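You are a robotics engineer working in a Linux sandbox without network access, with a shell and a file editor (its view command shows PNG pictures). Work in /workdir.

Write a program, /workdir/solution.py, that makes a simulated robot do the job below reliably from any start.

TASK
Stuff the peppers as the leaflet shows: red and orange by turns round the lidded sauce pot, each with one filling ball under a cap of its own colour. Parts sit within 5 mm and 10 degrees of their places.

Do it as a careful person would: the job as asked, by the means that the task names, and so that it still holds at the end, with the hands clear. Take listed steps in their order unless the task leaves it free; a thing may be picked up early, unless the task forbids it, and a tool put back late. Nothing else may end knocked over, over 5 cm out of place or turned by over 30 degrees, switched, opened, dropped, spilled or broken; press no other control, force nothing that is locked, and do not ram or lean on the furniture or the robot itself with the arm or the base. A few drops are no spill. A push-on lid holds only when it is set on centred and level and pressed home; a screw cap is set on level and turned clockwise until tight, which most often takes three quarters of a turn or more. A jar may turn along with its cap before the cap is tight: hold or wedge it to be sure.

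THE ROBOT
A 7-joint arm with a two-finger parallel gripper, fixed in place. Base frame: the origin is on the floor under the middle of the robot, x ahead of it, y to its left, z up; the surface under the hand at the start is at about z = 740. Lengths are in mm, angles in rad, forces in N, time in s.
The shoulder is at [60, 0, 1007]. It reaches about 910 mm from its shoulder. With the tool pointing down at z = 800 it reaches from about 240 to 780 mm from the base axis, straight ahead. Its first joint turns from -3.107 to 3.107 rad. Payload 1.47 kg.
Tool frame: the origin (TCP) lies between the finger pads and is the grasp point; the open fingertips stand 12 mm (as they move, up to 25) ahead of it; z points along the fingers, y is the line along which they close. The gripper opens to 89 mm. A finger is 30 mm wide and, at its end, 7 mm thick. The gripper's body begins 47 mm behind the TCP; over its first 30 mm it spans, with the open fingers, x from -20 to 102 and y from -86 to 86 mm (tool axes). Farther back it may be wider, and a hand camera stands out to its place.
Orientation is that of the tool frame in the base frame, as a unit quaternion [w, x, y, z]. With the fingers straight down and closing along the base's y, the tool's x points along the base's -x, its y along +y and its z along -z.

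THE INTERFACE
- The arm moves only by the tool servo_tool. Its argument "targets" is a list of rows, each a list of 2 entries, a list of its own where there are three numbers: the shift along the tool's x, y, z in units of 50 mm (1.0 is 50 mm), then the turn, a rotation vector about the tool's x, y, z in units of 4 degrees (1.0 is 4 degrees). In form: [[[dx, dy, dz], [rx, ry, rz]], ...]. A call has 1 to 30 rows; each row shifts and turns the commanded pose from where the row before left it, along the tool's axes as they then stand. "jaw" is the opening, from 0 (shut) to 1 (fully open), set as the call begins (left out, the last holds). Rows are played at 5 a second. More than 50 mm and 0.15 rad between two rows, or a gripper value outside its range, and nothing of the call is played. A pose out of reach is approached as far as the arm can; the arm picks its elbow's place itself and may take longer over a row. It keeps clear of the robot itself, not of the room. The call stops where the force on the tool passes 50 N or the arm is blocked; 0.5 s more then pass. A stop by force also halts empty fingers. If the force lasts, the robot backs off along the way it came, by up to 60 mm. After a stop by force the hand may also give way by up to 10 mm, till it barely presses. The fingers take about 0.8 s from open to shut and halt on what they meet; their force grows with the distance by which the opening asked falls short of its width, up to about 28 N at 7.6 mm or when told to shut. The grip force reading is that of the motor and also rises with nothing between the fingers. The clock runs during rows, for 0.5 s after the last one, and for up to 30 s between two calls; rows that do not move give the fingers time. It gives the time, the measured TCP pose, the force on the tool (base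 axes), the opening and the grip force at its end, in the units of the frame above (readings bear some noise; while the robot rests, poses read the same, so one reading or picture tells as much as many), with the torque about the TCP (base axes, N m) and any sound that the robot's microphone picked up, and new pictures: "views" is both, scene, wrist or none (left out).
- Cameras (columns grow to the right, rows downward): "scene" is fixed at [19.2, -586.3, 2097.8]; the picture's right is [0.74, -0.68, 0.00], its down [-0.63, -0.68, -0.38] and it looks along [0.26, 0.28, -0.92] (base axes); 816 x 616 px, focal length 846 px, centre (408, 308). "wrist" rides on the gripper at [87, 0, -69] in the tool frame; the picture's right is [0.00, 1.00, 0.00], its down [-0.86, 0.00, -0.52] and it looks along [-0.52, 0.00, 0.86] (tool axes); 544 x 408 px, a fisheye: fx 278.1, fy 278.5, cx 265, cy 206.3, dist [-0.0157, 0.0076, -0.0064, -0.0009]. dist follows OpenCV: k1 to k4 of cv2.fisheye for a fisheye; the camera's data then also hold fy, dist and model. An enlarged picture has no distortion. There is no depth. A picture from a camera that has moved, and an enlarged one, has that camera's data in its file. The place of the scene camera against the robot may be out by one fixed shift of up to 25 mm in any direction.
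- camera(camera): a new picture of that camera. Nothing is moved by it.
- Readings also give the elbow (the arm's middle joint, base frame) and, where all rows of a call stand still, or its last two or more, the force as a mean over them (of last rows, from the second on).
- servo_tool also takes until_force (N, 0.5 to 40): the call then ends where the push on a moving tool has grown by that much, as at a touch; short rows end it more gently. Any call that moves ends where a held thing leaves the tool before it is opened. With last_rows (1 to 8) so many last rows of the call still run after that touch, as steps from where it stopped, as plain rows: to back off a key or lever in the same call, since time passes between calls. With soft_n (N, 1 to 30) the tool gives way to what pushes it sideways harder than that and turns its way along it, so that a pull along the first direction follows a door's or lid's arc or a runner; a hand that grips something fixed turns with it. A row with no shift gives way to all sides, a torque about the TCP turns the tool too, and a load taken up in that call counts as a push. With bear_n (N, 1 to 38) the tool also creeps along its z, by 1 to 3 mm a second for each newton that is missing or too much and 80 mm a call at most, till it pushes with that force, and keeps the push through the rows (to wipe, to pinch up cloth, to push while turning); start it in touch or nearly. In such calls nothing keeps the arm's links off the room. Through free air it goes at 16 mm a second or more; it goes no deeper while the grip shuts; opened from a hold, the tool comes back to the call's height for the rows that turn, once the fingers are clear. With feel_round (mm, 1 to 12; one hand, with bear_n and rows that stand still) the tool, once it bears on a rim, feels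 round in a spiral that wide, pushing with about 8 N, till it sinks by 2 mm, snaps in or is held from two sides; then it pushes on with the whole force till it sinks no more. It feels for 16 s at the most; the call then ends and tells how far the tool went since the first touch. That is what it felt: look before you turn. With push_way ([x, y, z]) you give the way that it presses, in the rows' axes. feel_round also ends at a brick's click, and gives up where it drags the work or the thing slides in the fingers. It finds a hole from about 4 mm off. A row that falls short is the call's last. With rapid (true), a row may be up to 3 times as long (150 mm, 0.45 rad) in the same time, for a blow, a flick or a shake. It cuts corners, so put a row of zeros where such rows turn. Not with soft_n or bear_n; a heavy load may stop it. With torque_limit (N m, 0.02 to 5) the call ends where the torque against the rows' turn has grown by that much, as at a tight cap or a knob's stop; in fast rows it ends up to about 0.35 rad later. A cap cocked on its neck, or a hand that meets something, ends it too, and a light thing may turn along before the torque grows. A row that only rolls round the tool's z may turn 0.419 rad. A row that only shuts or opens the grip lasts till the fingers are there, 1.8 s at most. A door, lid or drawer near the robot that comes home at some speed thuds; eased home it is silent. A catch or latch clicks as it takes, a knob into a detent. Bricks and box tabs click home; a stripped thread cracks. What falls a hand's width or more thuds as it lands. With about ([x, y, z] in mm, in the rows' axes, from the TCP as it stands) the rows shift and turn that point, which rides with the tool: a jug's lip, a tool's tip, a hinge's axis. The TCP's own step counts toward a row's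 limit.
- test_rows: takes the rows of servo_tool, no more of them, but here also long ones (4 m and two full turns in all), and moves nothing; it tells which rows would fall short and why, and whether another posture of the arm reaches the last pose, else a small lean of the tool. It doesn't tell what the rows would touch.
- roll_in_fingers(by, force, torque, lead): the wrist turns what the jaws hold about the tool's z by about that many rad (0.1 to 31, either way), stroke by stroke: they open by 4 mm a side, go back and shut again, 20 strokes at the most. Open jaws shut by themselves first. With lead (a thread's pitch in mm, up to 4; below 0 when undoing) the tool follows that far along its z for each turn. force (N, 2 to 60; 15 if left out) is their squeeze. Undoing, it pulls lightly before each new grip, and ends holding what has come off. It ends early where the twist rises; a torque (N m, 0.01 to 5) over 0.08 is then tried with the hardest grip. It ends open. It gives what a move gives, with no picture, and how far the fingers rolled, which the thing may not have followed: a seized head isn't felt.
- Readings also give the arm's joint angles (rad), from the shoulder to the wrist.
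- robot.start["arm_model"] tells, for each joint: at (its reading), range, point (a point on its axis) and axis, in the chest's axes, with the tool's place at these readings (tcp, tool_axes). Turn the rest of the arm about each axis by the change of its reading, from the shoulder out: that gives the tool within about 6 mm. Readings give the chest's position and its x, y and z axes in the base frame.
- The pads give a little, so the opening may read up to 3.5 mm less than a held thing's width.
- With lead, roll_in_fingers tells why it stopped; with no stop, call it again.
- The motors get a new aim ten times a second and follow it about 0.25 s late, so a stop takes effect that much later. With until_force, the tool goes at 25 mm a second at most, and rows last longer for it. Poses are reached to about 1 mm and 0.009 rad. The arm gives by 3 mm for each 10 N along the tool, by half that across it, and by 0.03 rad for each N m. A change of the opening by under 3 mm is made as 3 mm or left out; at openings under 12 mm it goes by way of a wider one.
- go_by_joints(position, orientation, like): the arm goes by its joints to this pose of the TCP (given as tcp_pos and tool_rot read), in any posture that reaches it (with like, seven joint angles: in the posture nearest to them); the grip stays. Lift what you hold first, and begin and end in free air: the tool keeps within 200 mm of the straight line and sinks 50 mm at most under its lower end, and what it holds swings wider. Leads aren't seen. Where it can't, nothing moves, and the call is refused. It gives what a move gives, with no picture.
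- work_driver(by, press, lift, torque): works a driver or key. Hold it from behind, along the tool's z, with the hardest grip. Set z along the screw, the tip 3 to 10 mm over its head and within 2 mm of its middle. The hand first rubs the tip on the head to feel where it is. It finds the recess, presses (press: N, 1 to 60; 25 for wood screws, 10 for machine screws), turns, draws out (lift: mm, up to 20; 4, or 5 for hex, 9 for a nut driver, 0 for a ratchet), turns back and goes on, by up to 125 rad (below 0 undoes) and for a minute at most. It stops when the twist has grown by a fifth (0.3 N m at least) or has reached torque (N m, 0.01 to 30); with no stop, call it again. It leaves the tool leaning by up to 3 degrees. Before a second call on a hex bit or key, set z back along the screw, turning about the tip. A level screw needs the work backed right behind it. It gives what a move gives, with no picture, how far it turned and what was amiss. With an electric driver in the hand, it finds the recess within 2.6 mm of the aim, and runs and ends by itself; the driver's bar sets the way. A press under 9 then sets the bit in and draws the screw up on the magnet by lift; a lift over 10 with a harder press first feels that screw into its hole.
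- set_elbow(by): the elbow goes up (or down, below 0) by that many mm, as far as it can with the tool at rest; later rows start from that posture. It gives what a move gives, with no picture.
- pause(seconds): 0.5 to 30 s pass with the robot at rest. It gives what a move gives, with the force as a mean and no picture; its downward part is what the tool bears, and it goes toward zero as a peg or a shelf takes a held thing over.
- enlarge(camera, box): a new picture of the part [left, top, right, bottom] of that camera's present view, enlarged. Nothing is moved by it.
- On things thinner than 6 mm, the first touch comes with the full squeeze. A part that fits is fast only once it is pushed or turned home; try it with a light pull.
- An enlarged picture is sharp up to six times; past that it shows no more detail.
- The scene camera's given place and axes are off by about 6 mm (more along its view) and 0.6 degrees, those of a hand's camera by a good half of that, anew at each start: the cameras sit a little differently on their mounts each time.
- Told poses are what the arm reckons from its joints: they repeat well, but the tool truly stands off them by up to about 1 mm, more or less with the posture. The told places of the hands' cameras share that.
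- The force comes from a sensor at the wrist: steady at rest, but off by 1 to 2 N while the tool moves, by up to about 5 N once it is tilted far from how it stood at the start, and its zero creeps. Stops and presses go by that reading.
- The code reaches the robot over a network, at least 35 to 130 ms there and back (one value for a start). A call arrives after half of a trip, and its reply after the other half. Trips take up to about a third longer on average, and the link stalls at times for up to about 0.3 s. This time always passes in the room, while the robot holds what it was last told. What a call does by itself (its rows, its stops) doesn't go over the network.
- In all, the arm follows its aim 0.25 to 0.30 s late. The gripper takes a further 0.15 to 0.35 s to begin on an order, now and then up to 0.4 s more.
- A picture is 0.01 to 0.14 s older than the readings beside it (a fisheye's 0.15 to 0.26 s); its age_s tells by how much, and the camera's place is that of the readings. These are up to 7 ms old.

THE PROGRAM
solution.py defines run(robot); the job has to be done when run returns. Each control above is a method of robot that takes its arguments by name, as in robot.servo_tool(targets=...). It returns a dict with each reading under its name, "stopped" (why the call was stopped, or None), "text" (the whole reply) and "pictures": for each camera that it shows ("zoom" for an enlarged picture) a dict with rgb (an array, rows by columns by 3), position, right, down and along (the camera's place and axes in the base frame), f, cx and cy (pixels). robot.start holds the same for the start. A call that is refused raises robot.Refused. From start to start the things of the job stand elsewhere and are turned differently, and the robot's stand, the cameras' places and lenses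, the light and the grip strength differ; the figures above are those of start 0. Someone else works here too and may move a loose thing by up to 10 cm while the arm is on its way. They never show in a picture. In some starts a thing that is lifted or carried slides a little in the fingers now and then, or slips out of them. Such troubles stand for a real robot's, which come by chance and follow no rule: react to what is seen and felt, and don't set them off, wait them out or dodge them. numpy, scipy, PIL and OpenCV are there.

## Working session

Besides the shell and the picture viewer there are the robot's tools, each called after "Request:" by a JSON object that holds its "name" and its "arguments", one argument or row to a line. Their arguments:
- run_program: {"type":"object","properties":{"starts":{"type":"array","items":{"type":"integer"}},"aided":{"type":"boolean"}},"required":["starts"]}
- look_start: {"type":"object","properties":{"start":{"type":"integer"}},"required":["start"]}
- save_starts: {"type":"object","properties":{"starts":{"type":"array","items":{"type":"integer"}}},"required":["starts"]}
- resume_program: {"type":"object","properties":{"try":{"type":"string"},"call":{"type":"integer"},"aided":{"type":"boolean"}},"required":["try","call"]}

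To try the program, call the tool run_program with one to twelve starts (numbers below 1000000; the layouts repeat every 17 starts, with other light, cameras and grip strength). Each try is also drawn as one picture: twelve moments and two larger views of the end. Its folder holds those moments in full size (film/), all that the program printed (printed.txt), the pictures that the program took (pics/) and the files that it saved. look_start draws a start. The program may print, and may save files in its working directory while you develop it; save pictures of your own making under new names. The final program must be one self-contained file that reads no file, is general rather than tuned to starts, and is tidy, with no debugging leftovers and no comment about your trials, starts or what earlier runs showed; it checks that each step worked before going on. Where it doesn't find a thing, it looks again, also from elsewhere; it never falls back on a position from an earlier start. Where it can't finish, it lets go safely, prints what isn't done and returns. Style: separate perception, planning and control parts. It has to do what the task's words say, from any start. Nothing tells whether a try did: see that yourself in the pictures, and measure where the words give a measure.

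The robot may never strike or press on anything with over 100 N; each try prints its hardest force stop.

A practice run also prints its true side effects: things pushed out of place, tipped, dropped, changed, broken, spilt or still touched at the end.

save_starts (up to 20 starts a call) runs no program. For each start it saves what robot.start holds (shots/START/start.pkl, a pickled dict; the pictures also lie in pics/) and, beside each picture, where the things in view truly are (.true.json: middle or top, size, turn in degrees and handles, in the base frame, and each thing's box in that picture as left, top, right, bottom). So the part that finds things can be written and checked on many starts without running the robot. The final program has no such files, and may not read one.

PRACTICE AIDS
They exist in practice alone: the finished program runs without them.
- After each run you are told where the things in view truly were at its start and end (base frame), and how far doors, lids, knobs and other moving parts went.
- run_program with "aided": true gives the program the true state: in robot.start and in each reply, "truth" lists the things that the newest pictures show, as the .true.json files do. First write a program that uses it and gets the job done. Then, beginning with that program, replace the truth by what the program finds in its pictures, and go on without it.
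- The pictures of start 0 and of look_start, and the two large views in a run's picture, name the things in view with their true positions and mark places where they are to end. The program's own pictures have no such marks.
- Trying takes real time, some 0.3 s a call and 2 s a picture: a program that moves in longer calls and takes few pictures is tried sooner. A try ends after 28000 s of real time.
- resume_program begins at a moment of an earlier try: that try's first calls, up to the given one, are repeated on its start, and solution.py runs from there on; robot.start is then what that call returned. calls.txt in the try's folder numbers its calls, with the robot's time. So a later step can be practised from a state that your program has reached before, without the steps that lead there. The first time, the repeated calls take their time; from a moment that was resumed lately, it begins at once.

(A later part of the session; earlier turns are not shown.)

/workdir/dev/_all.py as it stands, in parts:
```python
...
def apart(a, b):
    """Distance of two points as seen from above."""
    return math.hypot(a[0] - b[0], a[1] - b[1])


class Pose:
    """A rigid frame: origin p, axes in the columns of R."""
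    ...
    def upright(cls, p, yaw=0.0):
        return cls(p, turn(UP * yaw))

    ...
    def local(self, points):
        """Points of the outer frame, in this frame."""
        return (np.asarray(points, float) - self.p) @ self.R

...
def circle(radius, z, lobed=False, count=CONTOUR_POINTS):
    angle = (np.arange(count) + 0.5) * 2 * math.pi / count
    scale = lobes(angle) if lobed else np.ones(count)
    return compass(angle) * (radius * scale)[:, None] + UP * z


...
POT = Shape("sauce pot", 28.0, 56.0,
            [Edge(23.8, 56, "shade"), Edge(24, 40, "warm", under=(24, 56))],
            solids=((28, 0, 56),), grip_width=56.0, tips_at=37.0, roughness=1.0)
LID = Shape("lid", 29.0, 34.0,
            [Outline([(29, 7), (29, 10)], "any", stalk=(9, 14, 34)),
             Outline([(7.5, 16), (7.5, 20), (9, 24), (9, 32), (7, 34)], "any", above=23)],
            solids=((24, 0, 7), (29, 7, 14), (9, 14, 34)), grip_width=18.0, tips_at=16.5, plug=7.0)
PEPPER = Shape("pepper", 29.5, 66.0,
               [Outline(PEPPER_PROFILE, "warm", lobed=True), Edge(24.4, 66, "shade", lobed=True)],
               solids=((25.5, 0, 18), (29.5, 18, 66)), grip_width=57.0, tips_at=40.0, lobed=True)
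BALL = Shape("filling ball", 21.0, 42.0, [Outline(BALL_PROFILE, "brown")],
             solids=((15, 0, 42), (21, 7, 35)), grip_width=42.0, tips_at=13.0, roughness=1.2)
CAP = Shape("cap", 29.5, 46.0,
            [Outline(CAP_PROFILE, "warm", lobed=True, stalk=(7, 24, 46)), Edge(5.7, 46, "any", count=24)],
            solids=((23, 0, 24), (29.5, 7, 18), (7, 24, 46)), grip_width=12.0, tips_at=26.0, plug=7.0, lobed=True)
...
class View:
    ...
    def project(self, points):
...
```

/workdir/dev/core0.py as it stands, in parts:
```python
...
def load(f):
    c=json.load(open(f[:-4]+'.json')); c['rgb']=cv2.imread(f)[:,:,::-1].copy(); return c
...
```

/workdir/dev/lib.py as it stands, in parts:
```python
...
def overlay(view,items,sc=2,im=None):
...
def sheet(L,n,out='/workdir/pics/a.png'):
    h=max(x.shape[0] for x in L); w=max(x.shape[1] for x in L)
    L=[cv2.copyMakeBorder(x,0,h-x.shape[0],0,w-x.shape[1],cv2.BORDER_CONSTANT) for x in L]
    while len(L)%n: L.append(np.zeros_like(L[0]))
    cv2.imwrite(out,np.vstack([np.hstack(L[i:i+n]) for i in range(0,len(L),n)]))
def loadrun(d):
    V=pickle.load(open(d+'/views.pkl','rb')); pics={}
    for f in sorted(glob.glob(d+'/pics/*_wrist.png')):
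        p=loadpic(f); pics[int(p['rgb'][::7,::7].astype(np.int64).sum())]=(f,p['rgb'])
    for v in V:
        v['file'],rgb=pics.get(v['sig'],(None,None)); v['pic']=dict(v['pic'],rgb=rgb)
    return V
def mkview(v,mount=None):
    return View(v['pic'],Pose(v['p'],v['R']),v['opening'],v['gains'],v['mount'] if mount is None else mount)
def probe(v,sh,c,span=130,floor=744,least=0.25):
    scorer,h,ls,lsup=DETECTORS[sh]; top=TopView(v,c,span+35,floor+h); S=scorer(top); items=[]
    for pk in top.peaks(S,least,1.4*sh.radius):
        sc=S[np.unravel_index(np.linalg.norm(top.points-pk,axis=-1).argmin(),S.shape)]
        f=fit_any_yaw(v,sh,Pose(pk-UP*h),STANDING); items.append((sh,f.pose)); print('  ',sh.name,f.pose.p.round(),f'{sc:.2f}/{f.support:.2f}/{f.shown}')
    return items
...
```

Request:
{"name": "resume_program", "arguments": {
  "try": "014_start9",
  "call": 232,
  "aided": true
}}

```text
start 9: the program ran to its end; ended at 659 s after 26 calls; force stops 0; side effects: none; picture: runs/015_start9/film.png
truly, at the start (base frame, mm): pepper roaster middle [433.0, 35.0, 758.0], turned -87.0 degrees; red hollow pepper middle [325.0, 413.0, 777.0], turned -86.0 degrees; red pepper cap middle [490.0, 341.0, 767.0], turned -86.0 degrees; filling ball middle [360.0, -255.0, 765.0], turned -82.0 degrees; orange hollow pepper middle [331.0, 331.0, 777.0], turned -49.0 degrees; orange pepper cap middle [485.0, 423.0, 767.0], turned -33.0 degrees; filling ball middle [371.0, -333.0, 765.0], turned -21.0 degrees; red hollow pepper middle [336.0, 249.0, 777.0], turned -12.0 degrees; red pepper cap middle [565.0, 428.0, 767.0], turned 20.0 degrees; filling ball middle [382.0, -410.0, 765.0], turned 40.0 degrees; orange hollow pepper middle [410.0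, 336.0, 777.0], turned 25.0 degrees; orange pepper cap middle [495.0, 259.0, 767.0], turned 73.0 degrees; filling ball middle [435.0, -245.0, 765.0], turned 101.0 degrees; red hollow pepper middle [405.0, 418.0, 777.0], turned 62.0 degrees; red pepper cap middle [575.0, 264.0, 767.0], turned 126.0 degrees; filling ball middle [446.0, -322.0, 765.0], turned 162.0 degrees
truly, at the end (base frame, mm): pepper roaster middle [433.0, 35.0, 758.0], turned -87.0 degrees; orange hollow pepper middle [363.0, -11.0, 778.0], turned -89.0 degrees; orange pepper cap middle [429.0, 116.0, 827.0], turned -88.0 degrees; red hollow pepper middle [436.0, -47.0, 778.0], turned -83.0 degrees; red pepper cap middle [565.0, 428.0, 767.0], turned 20.0 degrees; orange pepper cap middle [495.0, 259.0, 767.0], turned 73.0 degrees; red hollow pepper middle [502.0, 79.0, 778.0], turned 94.0 degrees; red pepper cap middle [435.0, -49.0, 827.0], turned 97.0 degrees; orange hollow pepper middle [506.0, -3.0, 778.0], turned 6.0 degrees; orange pepper cap middle [504.0, -4.0, 827.0], turned -176.0 degrees; grey pepper tray middle [450.0, 338.0, 746.0], turned -86.0 degrees; pepper leaflet middle [749.0, 73.0, 873.0], turned -90.0 degrees
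 tilt 20.147811166671545 [3.04, -0.445, -2.229, 1.922, -0.658, 0.674, 0.597] [217.9, 26.0, 1258.0] | None
clock: 656.3
tcp_pos: [516.2, 395.8, 915.6]
tool_rot: [-0.049, 0.945, 0.278, 0.168]
wrist_force: [0.1, 0.7, 0.7]
torque: [-0.08, 0.05, -0.04]
opening: 25.6
grasp_force: 0.0
joint angles: [3.04, -0.445, -2.229, 1.922, -0.658, 0.674, 0.597]
elbow: [217.9, 26.0, 1258.0]
out of reach, approached as far as the arm can: row 1
chest position: [-0.1, -0.0, 1006.9]
chest axes: [[1.0, 0.0, 0.0], [0.0, 1.0, 0.0], [0.0, 0.0, 1.0]]
0 795 True would fall short: row 5, 6 (row 5: joint 1 at its end (1 is at the shoulder); short by 10.0 mm and 0.07 rad; another posture of the arm reaches the last pose)
0 835 True would fall short: row 5, 6 (row 5: joint 1 at its end (1 is at the shoulder); short by 10.0 mm and 0.07 rad; another posture of the arm reaches the last pose)
0 907 True would fall short: row 5, 6 (row 5: joint 1 at its end (1 is at the shoulder); short by 10.0 mm and 0.07 rad; another posture of the arm reaches the last pose)
4 796 True would fall short: row 5, 6 (row 5: joint 1 at its end (1 is at the shoulder); short by 4.0 mm and 0.017 rad; another posture of the arm reaches the last pose)
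4 836 True would fall short: row 5, 6 (row 5: joint 1 at its end (1 is at the shoulder); short by 4.0 mm and 0.017 rad; another posture of the arm reaches the last pose)
4 907 True would fall short: row 5, 6 (row 5: joint 1 at its end (1 is at the shoulder); short by 4.0 mm and 0.017 rad; another posture of the arm reaches the last pose)
8 796 True every row is in reach
8 836 True every row is in reach
8 907 True every row is in reach
12 797 True every row is in reach
12 837 True every row is in reach
12 907 True every row is in reach
the arm didn't get where it was sent (it fell short)
went [554.8 421.3 907.4] tilt 6.53314223474149 [3.054, -1.14, -1.703, 1.367, -1.18, 1.438, 0.562] [333.1, 28.2, 1123.2] | None
clock: 658.8
tcp_pos: [554.8, 421.3, 907.4]
tool_rot: [-0.021, 0.941, 0.335, 0.053]
wrist_force: [0.2, 0.5, 0.3]
torque: [-0.06, 0.04, -0.02]
opening: 25.6
grasp_force: 0.0
joint angles: [3.054, -1.14, -1.703, 1.367, -1.18, 1.438, 0.562]
elbow: [333.1, 28.2, 1123.2]
out of reach, approached as far as the arm can: row 5 (row 5: joint 1 at its end (1 is at the shoulder); short by 4.0 mm and 0.017 rad)
joints allow a turn about the tool's z of: [2.443, -3.665]
chest position: [-0.1, -0.0, 1006.9]
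chest axes: [[1.0, -0.0001, 0.0], [0.0001, 1.0, 0.0], [0.0, 0.0, 1.0]]
```

```bash
cd /workdir && cat > /tmp/t20.py <<'P'
exec(open('/workdir/dev/lib.py').read())
from multiprocessing import Pool
KEY={'hollow':PEPPER,'cap':CAP,'ball':BALL,'lid':LID,'pot':POT}
def shape_of(n):
    for k,s in KEY.items():
        if k in n: return s
def one(d):
    V=loadrun(d); out=[]
    S=[k for k,v in enumerate(V) if 'survey' in v['by'] and v['step']=='']
    T={}
    for k in S:
        for t in V[k]['truth'] or []:
            if shape_of(t['name']) and 'centre' in t: T[(t['name'],tuple(np.round(np.array(t['centre'])/15)))]=t
    TT=[]
    for t in T.values():
        if all(apart(t['centre'],u['centre'])>10 for u in TT): TT.append(t)
    sight=[]
    for k in S:
        for n,p,R,sup,by,scr in V[k]['fits']: sight.append((k,n,p,sup))
    for t in TT:
        sh=shape_of(t['name']); m=[(k,round(sup,2),round(apart(p,t['centre']))) for k,n,p,sup in sight if n==sh.name and apart(p,t['centre'])<15]
        if len(m)<2 or max(x[2] for x in m)>6: out.append(f"{d[-8:]} {t['name']} {np.round(t['centre'])} {m}")
    for k,n,p,sup in sight:
        if all(shape_of(t['name']).name!=n or apart(p,t['centre'])>=15 for t in TT): out.append(f'{d[-8:]}    ghost {k} {n} {p.round()} {sup:.2f}')
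    return out
with Pool(8) as P:
    for o in P.map(one,sys.argv[1:]): print('\n'.join(o))
P
python /tmp/t20.py runs/013_* runs/014_* 2>&1 | grep -v '^$' | head -120; nproc
```

```text
3_start1 red hollow pepper [157. 387. 777.] [(7, np.float64(0.81), 2)]
3_start1    ghost 6 pepper [211. 448. 744.] 0.68
3_start1    ghost 6 cap [253. 622. 744.] 0.78
3_start1    ghost 7 pepper [211. 448. 744.] 0.59
3_start1    ghost 7 cap [254. 620. 744.] 0.74
3_start1    ghost 8 sauce pot [647. 213. 744.] 1.00
3_start1    ghost 8 lid [732. 144. 744.] 0.91
3_start1    ghost 8 filling ball [674.  37. 744.] 0.97
3_start1    ghost 9 sauce pot [647. 213. 744.] 0.97
3_start1    ghost 9 lid [732. 144. 744.] 0.85
3_start1    ghost 9 filling ball [673.  37. 744.] 0.96
3_start2    ghost 6 pepper [198. 450. 744.] 0.65
3_start2    ghost 6 cap [229. 625. 744.] 0.75
3_start2    ghost 7 pepper [198. 449. 744.] 0.64
3_start2    ghost 7 cap [231. 624. 744.] 0.77
3_start2    ghost 8 sauce pot [716. 200. 744.] 0.77
3_start2    ghost 8 lid [791. 118. 744.] 0.74
3_start2    ghost 8 filling ball [717.  21. 744.] 0.99
3_start2    ghost 9 sauce pot [717. 199. 744.] 0.98
3_start2    ghost 9 lid [790. 119. 744.] 0.58
3_start2    ghost 9 filling ball [717.  21. 744.] 0.97
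3_start3 orange pepper cap [311. 525. 767.] [(7, np.float64(0.8), 2)]
3_start3    ghost 6 pepper [262. 466. 744.] 0.77
3_start3    ghost 6 cap [299. 642. 744.] 0.80
3_start3    ghost 7 lid [542. 563. 744.] 0.66
3_start3    ghost 7 pepper [262. 465. 744.] 0.82
3_start3    ghost 7 cap [300. 639. 744.] 0.93
3_start3    ghost 8 sauce pot [722. 225. 744.] 0.82
3_start3    ghost 8 lid [807. 156. 744.] 0.71
3_start3    ghost 8 filling ball [748.  49. 744.] 0.99
3_start3    ghost 9 sauce pot [722. 223. 744.] 1.00
3_start3    ghost 9 lid [806. 154. 744.] 0.68
3_start3    ghost 9 filling ball [748.  47. 744.] 0.93
3_start4 orange pepper cap [273. 498. 767.] [(7, np.float64(0.71), 1)]
3_start4    ghost 6 pepper [221. 439. 744.] 0.62
3_start4    ghost 6 cap [263. 613. 744.] 0.81
3_start4    ghost 7 lid [505. 526. 744.] 0.60
3_start4    ghost 7 pepper [220. 439. 744.] 0.74
3_start4    ghost 7 cap [264. 612. 744.] 0.88
3_start4    ghost 8 sauce pot [684. 192. 744.] 0.80
3_start4    ghost 8 lid [773. 126. 744.] 0.69
3_start4    ghost 8 filling ball [719.  17. 744.] 0.99
3_start4    ghost 9 sauce pot [685. 191. 744.] 0.99
3_start4    ghost 9 lid [773. 125. 744.] 0.62
3_start4    ghost 9 filling ball [719.  16. 744.] 0.94
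3_start5    ghost 6 pepper [419. 202. 744.] 0.64
3_start5    ghost 6 cap [571. 295. 744.] 0.73
3_start5    ghost 7 pepper [417. 202. 744.] 0.67
3_start5    ghost 7 cap [570. 294. 744.] 0.82
3_start5    ghost 8 sauce pot [ 559. -273.  744.] 1.00
3_start5    ghost 8 lid [ 582. -381.  744.] 0.94
3_start5    ghost 8 lid [799. -60. 744.] 0.55
3_start5    ghost 8 filling ball [ 469. -428.  744.] 0.92
3_start5    ghost 9 sauce pot [ 558. -274.  744.] 1.00
3_start5    ghost 9 lid [ 581. -381.  744.] 0.87
3_start5    ghost 9 filling ball [ 469. -429.  744.] 0.94
3_start6 red pepper cap [565. 378. 767.] [(6, np.float64(0.93), 1)]
3_start6 orange pepper cap [495. 209. 767.] [(7, np.float64(0.88), 1)]
3_start6    ghost 6 pepper [417. 205. 744.] 0.60
3_start6    ghost 6 cap [569. 297. 744.] 0.83
3_start6    ghost 7 pepper [416. 205. 744.] 0.75
3_start6    ghost 7 cap [570. 296. 744.] 0.85
3_start6    ghost 8 sauce pot [ 558. -274.  744.] 0.88
3_start6    ghost 8 lid [ 569. -384.  744.] 0.81
3_start6    ghost 8 filling ball [ 452. -417.  744.] 1.00
3_start6    ghost 9 sauce pot [ 558. -274.  744.] 1.00
3_start6    ghost 9 lid [ 569. -384.  744.] 0.62
3_start6    ghost 9 filling ball [ 452. -418.  744.] 0.88
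3_start7    ghost 6 pepper [286. 441. 744.] 0.80
3_start7    ghost 6 cap [314. 618. 744.] 0.82
3_start7    ghost 7 lid [541. 549. 744.] 0.62
3_start7    ghost 7 pepper [286. 441. 744.] 0.83
3_start7    ghost 7 cap [314. 617. 744.] 0.86
3_start7    ghost 8 sauce pot [782. 196. 744.] 0.82
3_start7    ghost 8 lid [855. 115. 744.] 0.66
3_start7    ghost 8 filling ball [782.  18. 744.] 0.97
3_start7    ghost 9 sauce pot [783. 195. 744.] 0.99
3_start7    ghost 9 lid [856. 114. 744.] 0.70
3_start7    ghost 9 filling ball [783.  16. 744.] 0.97
3_start8    ghost 6 pepper [364. 247. 744.] 0.71
3_start8    ghost 6 cap [522. 331. 744.] 0.85
3_start8    ghost 7 pepper [363. 246. 744.] 0.75
3_start8    ghost 7 cap [521. 330. 744.] 0.84
3_start8    ghost 8 sauce pot [ 563. -265.  744.] 0.97
3_start8    ghost 8 lid [ 546. -374.  744.] 0.88
3_start8    ghost 8 filling ball [ 424. -375.  744.] 1.00
3_start8    ghost 9 sauce pot [ 563. -266.  744.] 0.99
3_start8    ghost 9 lid [ 545. -374.  744.] 0.63
3_start8    ghost 9 filling ball [ 423. -377.  744.] 0.96
_start10    ghost 6 pepper [177. 479. 744.] 0.77
_start10    ghost 6 cap [232. 650. 744.] 0.82
_start10    ghost 7 lid [-35. 470. 744.] 0.59
_start10    ghost 7 lid [446. 579. 744.] 0.56
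_start10    ghost 7 pepper [177. 478. 744.] 0.76
_start10    ghost 7 cap [232. 648. 744.] 0.83
_start10    ghost 8 sauce pot [608. 232. 744.] 1.00
_start10    ghost 8 lid [696. 165. 744.] 0.91
_start10    ghost 8 filling ball [642.  56. 744.] 1.00
_start10    ghost 9 sauce pot [608. 229. 744.] 0.99
_start10    ghost 9 lid [696. 164. 744.] 0.88
_start10    ghost 9 filling ball [642.  54. 744.] 0.92
_start11 red hollow pepper [310. 399. 777.] [(7, np.float64(0.96), 3)]
_start11    ghost 8 sauce pot [ 561. -290.  744.] 1.00
_start11    ghost 8 lid [ 597. -393.  744.] 0.83
_start11    ghost 8 filling ball [ 492. -454.  744.] 1.00
_start11    ghost 9 sauce pot [ 561. -290.  744.] 1.00
_start11    ghost 9 lid [ 598. -394.  744.] 0.72
_start11    ghost 9 filling ball [ 492. -455.  744.] 0.85
_start12    ghost 6 pepper [416. 153. 744.] 0.80
_start12    ghost 6 cap [570. 245. 744.] 0.93
_start12    ghost 7 pepper [416. 154. 744.] 0.76
_start12    ghost 7 cap [569. 245. 744.] 0.88
_start12    ghost 8 sauce pot [ 570. -342.  744.] 0.84
_start12    ghost 8 lid [ 591. -451.  744.] 1.00
_start12    ghost 8 filling ball [ 477. -495.  744.] 0.96
_start12    ghost 9 sauce pot [ 571. -343.  744.] 1.00
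_start12    ghost 9 filling ball [ 478. -495.  744.] 0.96
_start13    ghost 6 pepper [413. 155. 744.] 0.74
_start13    ghost 6 cap [566. 245. 744.] 0.98
_start13    ghost 7 pepper [414. 154. 744.] 0.78
2
```

```bash
cd /workdir && cat > /tmp/t20.py <<'P'
exec(open('/workdir/dev/lib.py').read())
for d in sys.argv[1:]:
    V=pickle.load(open(d+'/views.pkl','rb'))
    S=[k for k,v in enumerate(V) if 'survey' in v['by'] and v['step']=='']
    sight=[(k,n,p,sup) for k in S for n,p,R,sup,by,scr in V[k]['fits']]
    C=[]
    for s in sight:
        for c in C:
            if c[0][1]==s[1] and apart(c[0][2],s[2])<15: c.append(s); break
        else: C.append([s])
    print(d[-11:],len(C),[(c[0][1][:3],c[0][2][:2].round().astype(int).tolist(),[(x[0],round(float(x[3]),2)) for x in c]) for c in C if len(c)<2 or apart(c[0][2],c[1][2])>6])
P
python /tmp/t20.py runs/013_* runs/014_*
cat > /tmp/t21.py <<'P'
exec(open('/workdir/dev/lib.py').read())
L=[]
for d,k,sh,c in [('014_start11',6,PEPPER,(310,399)),('013_start3',6,CAP,(311,525)),('014_start12',9,LID,(591,-451)),('014_start9',7,CAP,(565,428)),('014_start13',8,LID,(582,-465)),('014_start16',7,PEPPER,(296,359))]:
    V=loadrun('/workdir/runs/'+d); v=mkview(V[k]); c=np.array([*c,744.])
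    print(d,k); it=probe(v,sh,c,span=20,least=0.1)
    im=overlay(v,it,1); cv2.circle(im,tuple(v.project(c).astype(int).tolist()),3,(255,255,0),1); L.append(im)
sheet(L,3)
P
python /tmp/t21.py
```

```text
/013_start1 20 [('pep', [159, 387], [(7, 0.81)])]
/013_start2 20 []
/013_start3 21 [('lid', [542, 563], [(7, 0.66)]), ('cap', [312, 526], [(7, 0.8)])]
/013_start4 21 [('lid', [505, 526], [(7, 0.6)]), ('cap', [273, 499], [(7, 0.71)])]
/013_start5 21 [('lid', [799, -60], [(8, 0.55)])]
/013_start6 20 [('cap', [565, 379], [(6, 0.93)]), ('cap', [496, 210], [(7, 0.88)])]
/013_start7 21 [('lid', [541, 549], [(7, 0.62)])]
/013_start8 20 []
014_start10 22 [('lid', [-35, 470], [(7, 0.59)]), ('lid', [446, 579], [(7, 0.56)])]
014_start11 20 [('pep', [313, 400], [(7, 0.96)])]
014_start12 20 [('lid', [591, -451], [(8, 1.0)])]
014_start13 20 [('lid', [583, -465], [(9, 0.67)])]
014_start15 20 [('pep', [282, 131], [(7, 0.9)])]
014_start16 21 [('lid', [381, 524], [(6, 0.59)]), ('pep', [296, 359], [(7, 0.78)])]
014_start17 20 [('pep', [277, 210], [(6, 0.81)])]
014_start18 20 []
014_start19 20 []
014_start20 20 []
014_start21 21 [('lid', [503, 524], [(7, 0.59)]), ('cap', [272, 499], [(7, 0.79)]), ('lid', [772, 125], [(8, 0.97)])]
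/014_start9 20 [('cap', [564, 428], [(6, 0.91)]), ('cap', [494, 258], [(7, 0.78)])]
014_start11 6
   pepper [312. 399. 744.] 0.43/0.76/100
   pepper [362. 397. 744.] 0.24/0.17/144
   pepper [348. 363. 744.] 0.14/0.17/144
   pepper [350. 434. 744.] 0.11/0.17/144
013_start3 6
   cap [312. 528. 744.] 0.42/0.81/88
014_start12 9
   lid [ 591. -451.  744.] 0.88/0.55/126
   lid [ 558. -478.  744.] 0.42/0.19/138
   lid [ 628. -425.  744.] 0.41/0.00/122
   lid [ 552. -429.  744.] 0.34/0.15/129
   lid [ 615. -492.  744.] 0.33/0.07/124
   lid [ 590. -408.  744.] 0.18/0.11/123
014_start9 7
014_start13 8
   lid [ 582. -466.  744.] 0.44/1.00/26
   lid [ 548. -431.  744.] 0.35/0.20/125
   lid [ 556. -505.  744.] 0.23/0.00/24
   lid [ 600. -428.  744.] 0.14/0.00/34
   lid [ 526. -453.  744.] 0.13/0.10/124
014_start16 7
   pepper [296. 359. 744.] 0.97/0.74/144
   pepper [245. 350. 744.] 0.39/0.23/144
   pepper [286. 410. 744.] 0.36/0.22/144
   pepper [343. 380. 744.] 0.31/0.18/144
   pepper [271. 315. 744.] 0.29/0.22/144
   pepper [337. 330. 744.] 0.20/0.14/144
   pepper [235. 414. 744.] 0.17/0.78/144
```

View /workdir/pics/a.png

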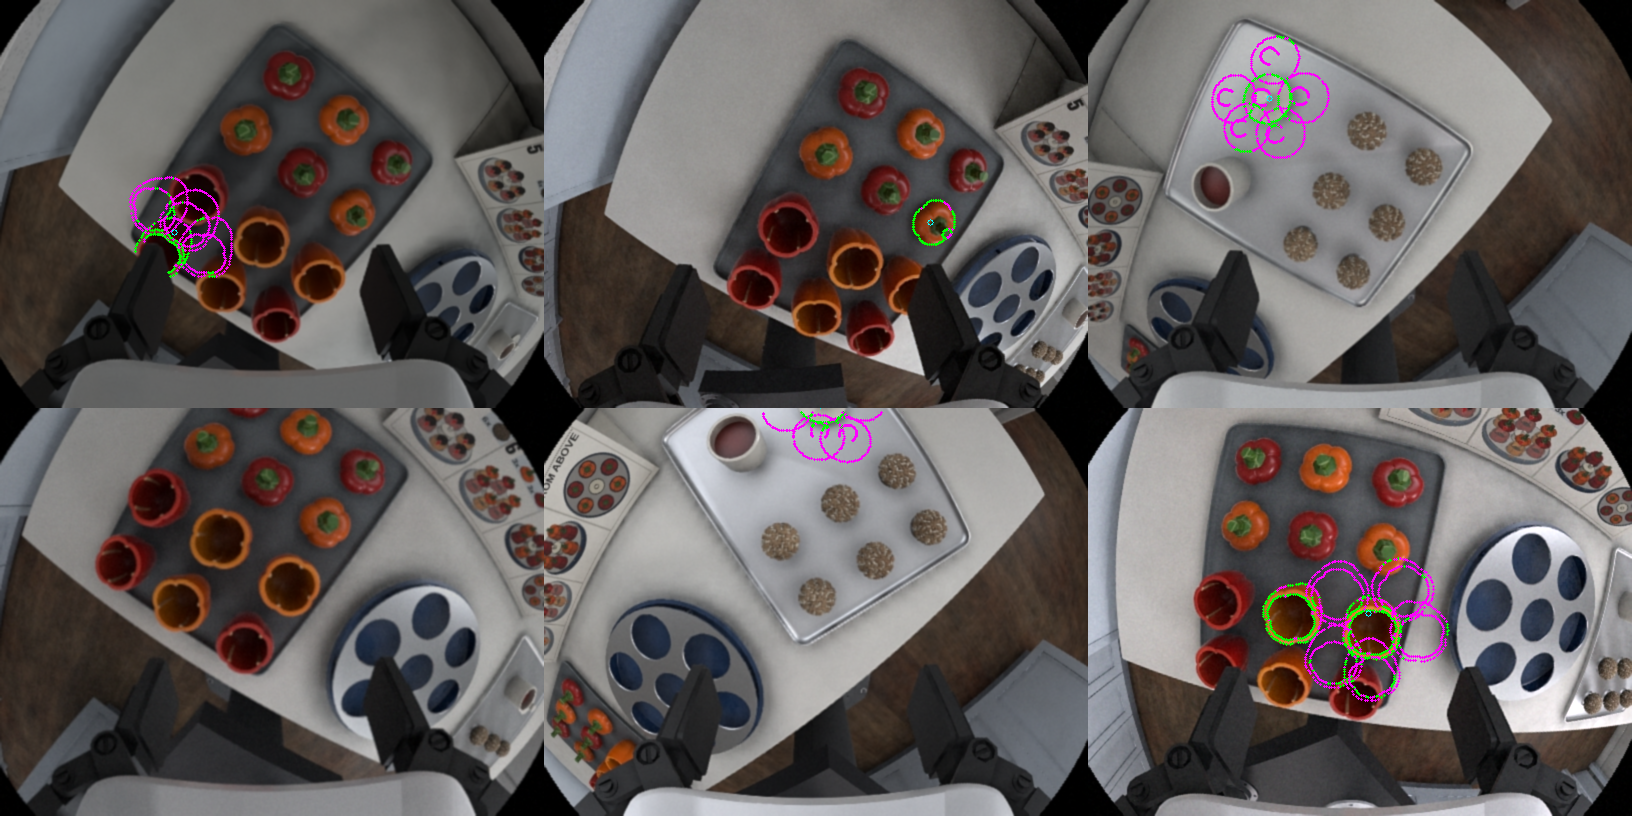

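```bash
cd /workdir && python - <<'P'
exec(open('/workdir/dev/lib.py').read())
for s in range(17):
    T=[]
    for f in glob.glob(f'shots/{s}/pics/*scene.true.json'):
        j=json.load(open(f)); T=j if isinstance(j,list) else j.get('things',j)
    if s==0: print([t for t in T if 'leaf' in t['name'] or 'tray' in t['name']], [t['name'] for t in T])
    r=[t for t in T if 'roaster' in t['name']][0]; F=Pose.upright(r['centre'],np.radians(r['yaw']))
    print(s,np.round(r['centre'][:2]),r['yaw'],[(t['name'][-10:],F.local(t['centre'])[:2].round().tolist(),round(t['yaw']-r['yaw'])) for t in T if 'leaf' in t['name'] or 'tray' in t['name'] or 'lid' in t['name']])
P
```

```text
[] ['pepper roaster', 'red hollow pepper', 'red pepper cap', 'filling ball', 'orange hollow pepper', 'orange pepper cap', 'filling ball', 'red hollow pepper', 'red pepper cap', 'filling ball', 'orange hollow pepper', 'orange pepper cap', 'filling ball', 'red hollow pepper', 'red pepper cap', 'filling ball']
0 [ 440. -166.] -90.0 []
1 [421. 328.] -41.0 []
2 [411. 318.] -39.0 []
3 [450. 352.] -45.0 []
4 [412. 306.] -42.0 []
5 [490. -19.] -86.0 []
6 [447. -19.] -86.0 []
7 [488. 320.] -42.0 []
8 [429.  35.] -86.0 []
9 [433.  35.] -87.0 []
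10 [397. 364.] -43.0 []
11 [489. -15.] -86.0 []
12 [464. -66.] -89.0 []
13 [440. -73.] -88.0 []
14 [522. 353.] -42.0 []
15 [409. -67.] -90.0 []
16 [488. 247.] -44.0 []
```

```bash
cd /workdir && python - <<'P'
exec(open('/workdir/dev/lib.py').read())
for d in sorted(glob.glob('runs/01[34]_*')):
    V=pickle.load(open(d+'/views.pkl','rb')); T={}
    for v in V:
        for t in v['truth'] or []:
            if 'centre' in t and t['name'] not in T: T[t['name']]=t
    r=T['pepper roaster']; F=Pose.upright(r['centre'],np.radians(r['yaw']))
    if d.endswith('start1'): print([t for t in T.values() if 'leaf' in t['name'] or 'tray' in t['name']])
    print(d[-8:],np.round(r['centre'][:2]),r['yaw'],[(t['name'][-10:],F.local(t['centre'])[:2].round().tolist(),round(t['yaw']-r['yaw'])) for t in T.values() if 'leaf' in t['name'] or 'tray' in t['name'] or 'lid' in t['name']])
P
```

```text
[]
3_start1 [421. 328.] -41.0 []
3_start2 [411. 318.] -39.0 []
3_start3 [450. 352.] -45.0 []
3_start4 [412. 306.] -42.0 []
3_start5 [490. -19.] -86.0 []
3_start6 [447. -19.] -86.0 []
3_start7 [488. 320.] -42.0 []
3_start8 [429.  35.] -86.0 []
_start10 [397. 364.] -43.0 []
_start11 [489. -15.] -86.0 []
_start12 [464. -66.] -89.0 []
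_start13 [440. -73.] -88.0 []
_start15 [409. -67.] -90.0 []
_start16 [488. 247.] -44.0 []
_start17 [ 440. -166.] -90.0 []
_start18 [421. 328.] -41.0 []
_start19 [411. 318.] -39.0 []
_start20 [450. 352.] -45.0 []
_start21 [412. 306.] -42.0 []
4_start9 [433.  35.] -87.0 []
```

View /workdir/start0/pics/000_scene.png

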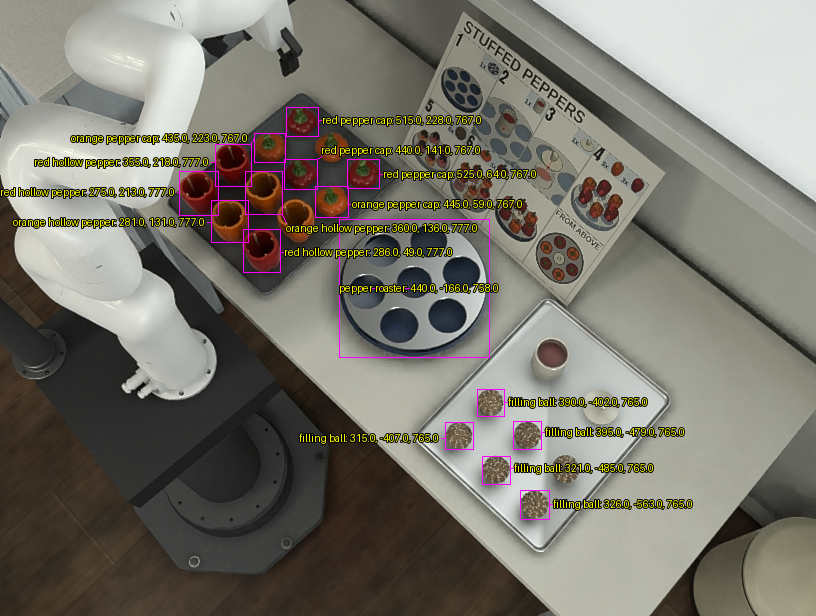

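```bash
cd /workdir && python - <<'P'
exec(open('/workdir/dev/lib.py').read())
# where do moved parts end up, in the roaster's frame?
for d in sorted(glob.glob('runs/01[234]_*')):
    try: V=pickle.load(open(d+'/views.pkl','rb'))
    except Exception as e: continue
    r=None; out=[]
    for v in V:
        for t in v['truth'] or []:
            if t['name']=='pepper roaster' and r is None: r=t
    F=Pose.upright(r['centre'],np.radians(r['yaw']))
    P=np.array([F.local(p)[:2] for v in V for n,p,R,sup,by,scr in v['fits'] if by=='fit_on_floor' and sup>0.5])
    print(d[-8:],P.min(0).round(),P.max(0).round())
P
```

```text
2_start0 [-393. -164.] [396.  86.]
_start14 [-403. -136.] [393.  70.]
3_start1 [-403. -136.] [384. 113.]
3_start2 [-416. -115.] [424. 128.]
3_start3 [-391. -148.] [433. 113.]
3_start4 [-397. -112.] [429. 130.]
3_start5 [-393. -147.] [416. 104.]
3_start6 [-390. -103.] [399. 145.]
3_start7 [-409. -141.] [423. 115.]
3_start8 [-384. -130.] [416. 119.]
_start10 [-408. -151.] [396. 101.]
_start11 [-437. -149.] [459. 100.]
_start12 [-391. -131.] [442. 120.]
_start13 [-396. -102.] [399. 148.]
_start15 [-367. -131.] [429. 113.]
_start16 [-387. -140.] [408. 107.]
_start17 [-392. -164.] [399.  86.]
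_start18 [-402. -135.] [383. 114.]
_start19 [-417. -118.] [422. 126.]
_start20 [-392. -151.] [432. 110.]
_start21 [-398. -113.] [427. 131.]
4_start9 [-384.  -90.] [442. 157.]
```

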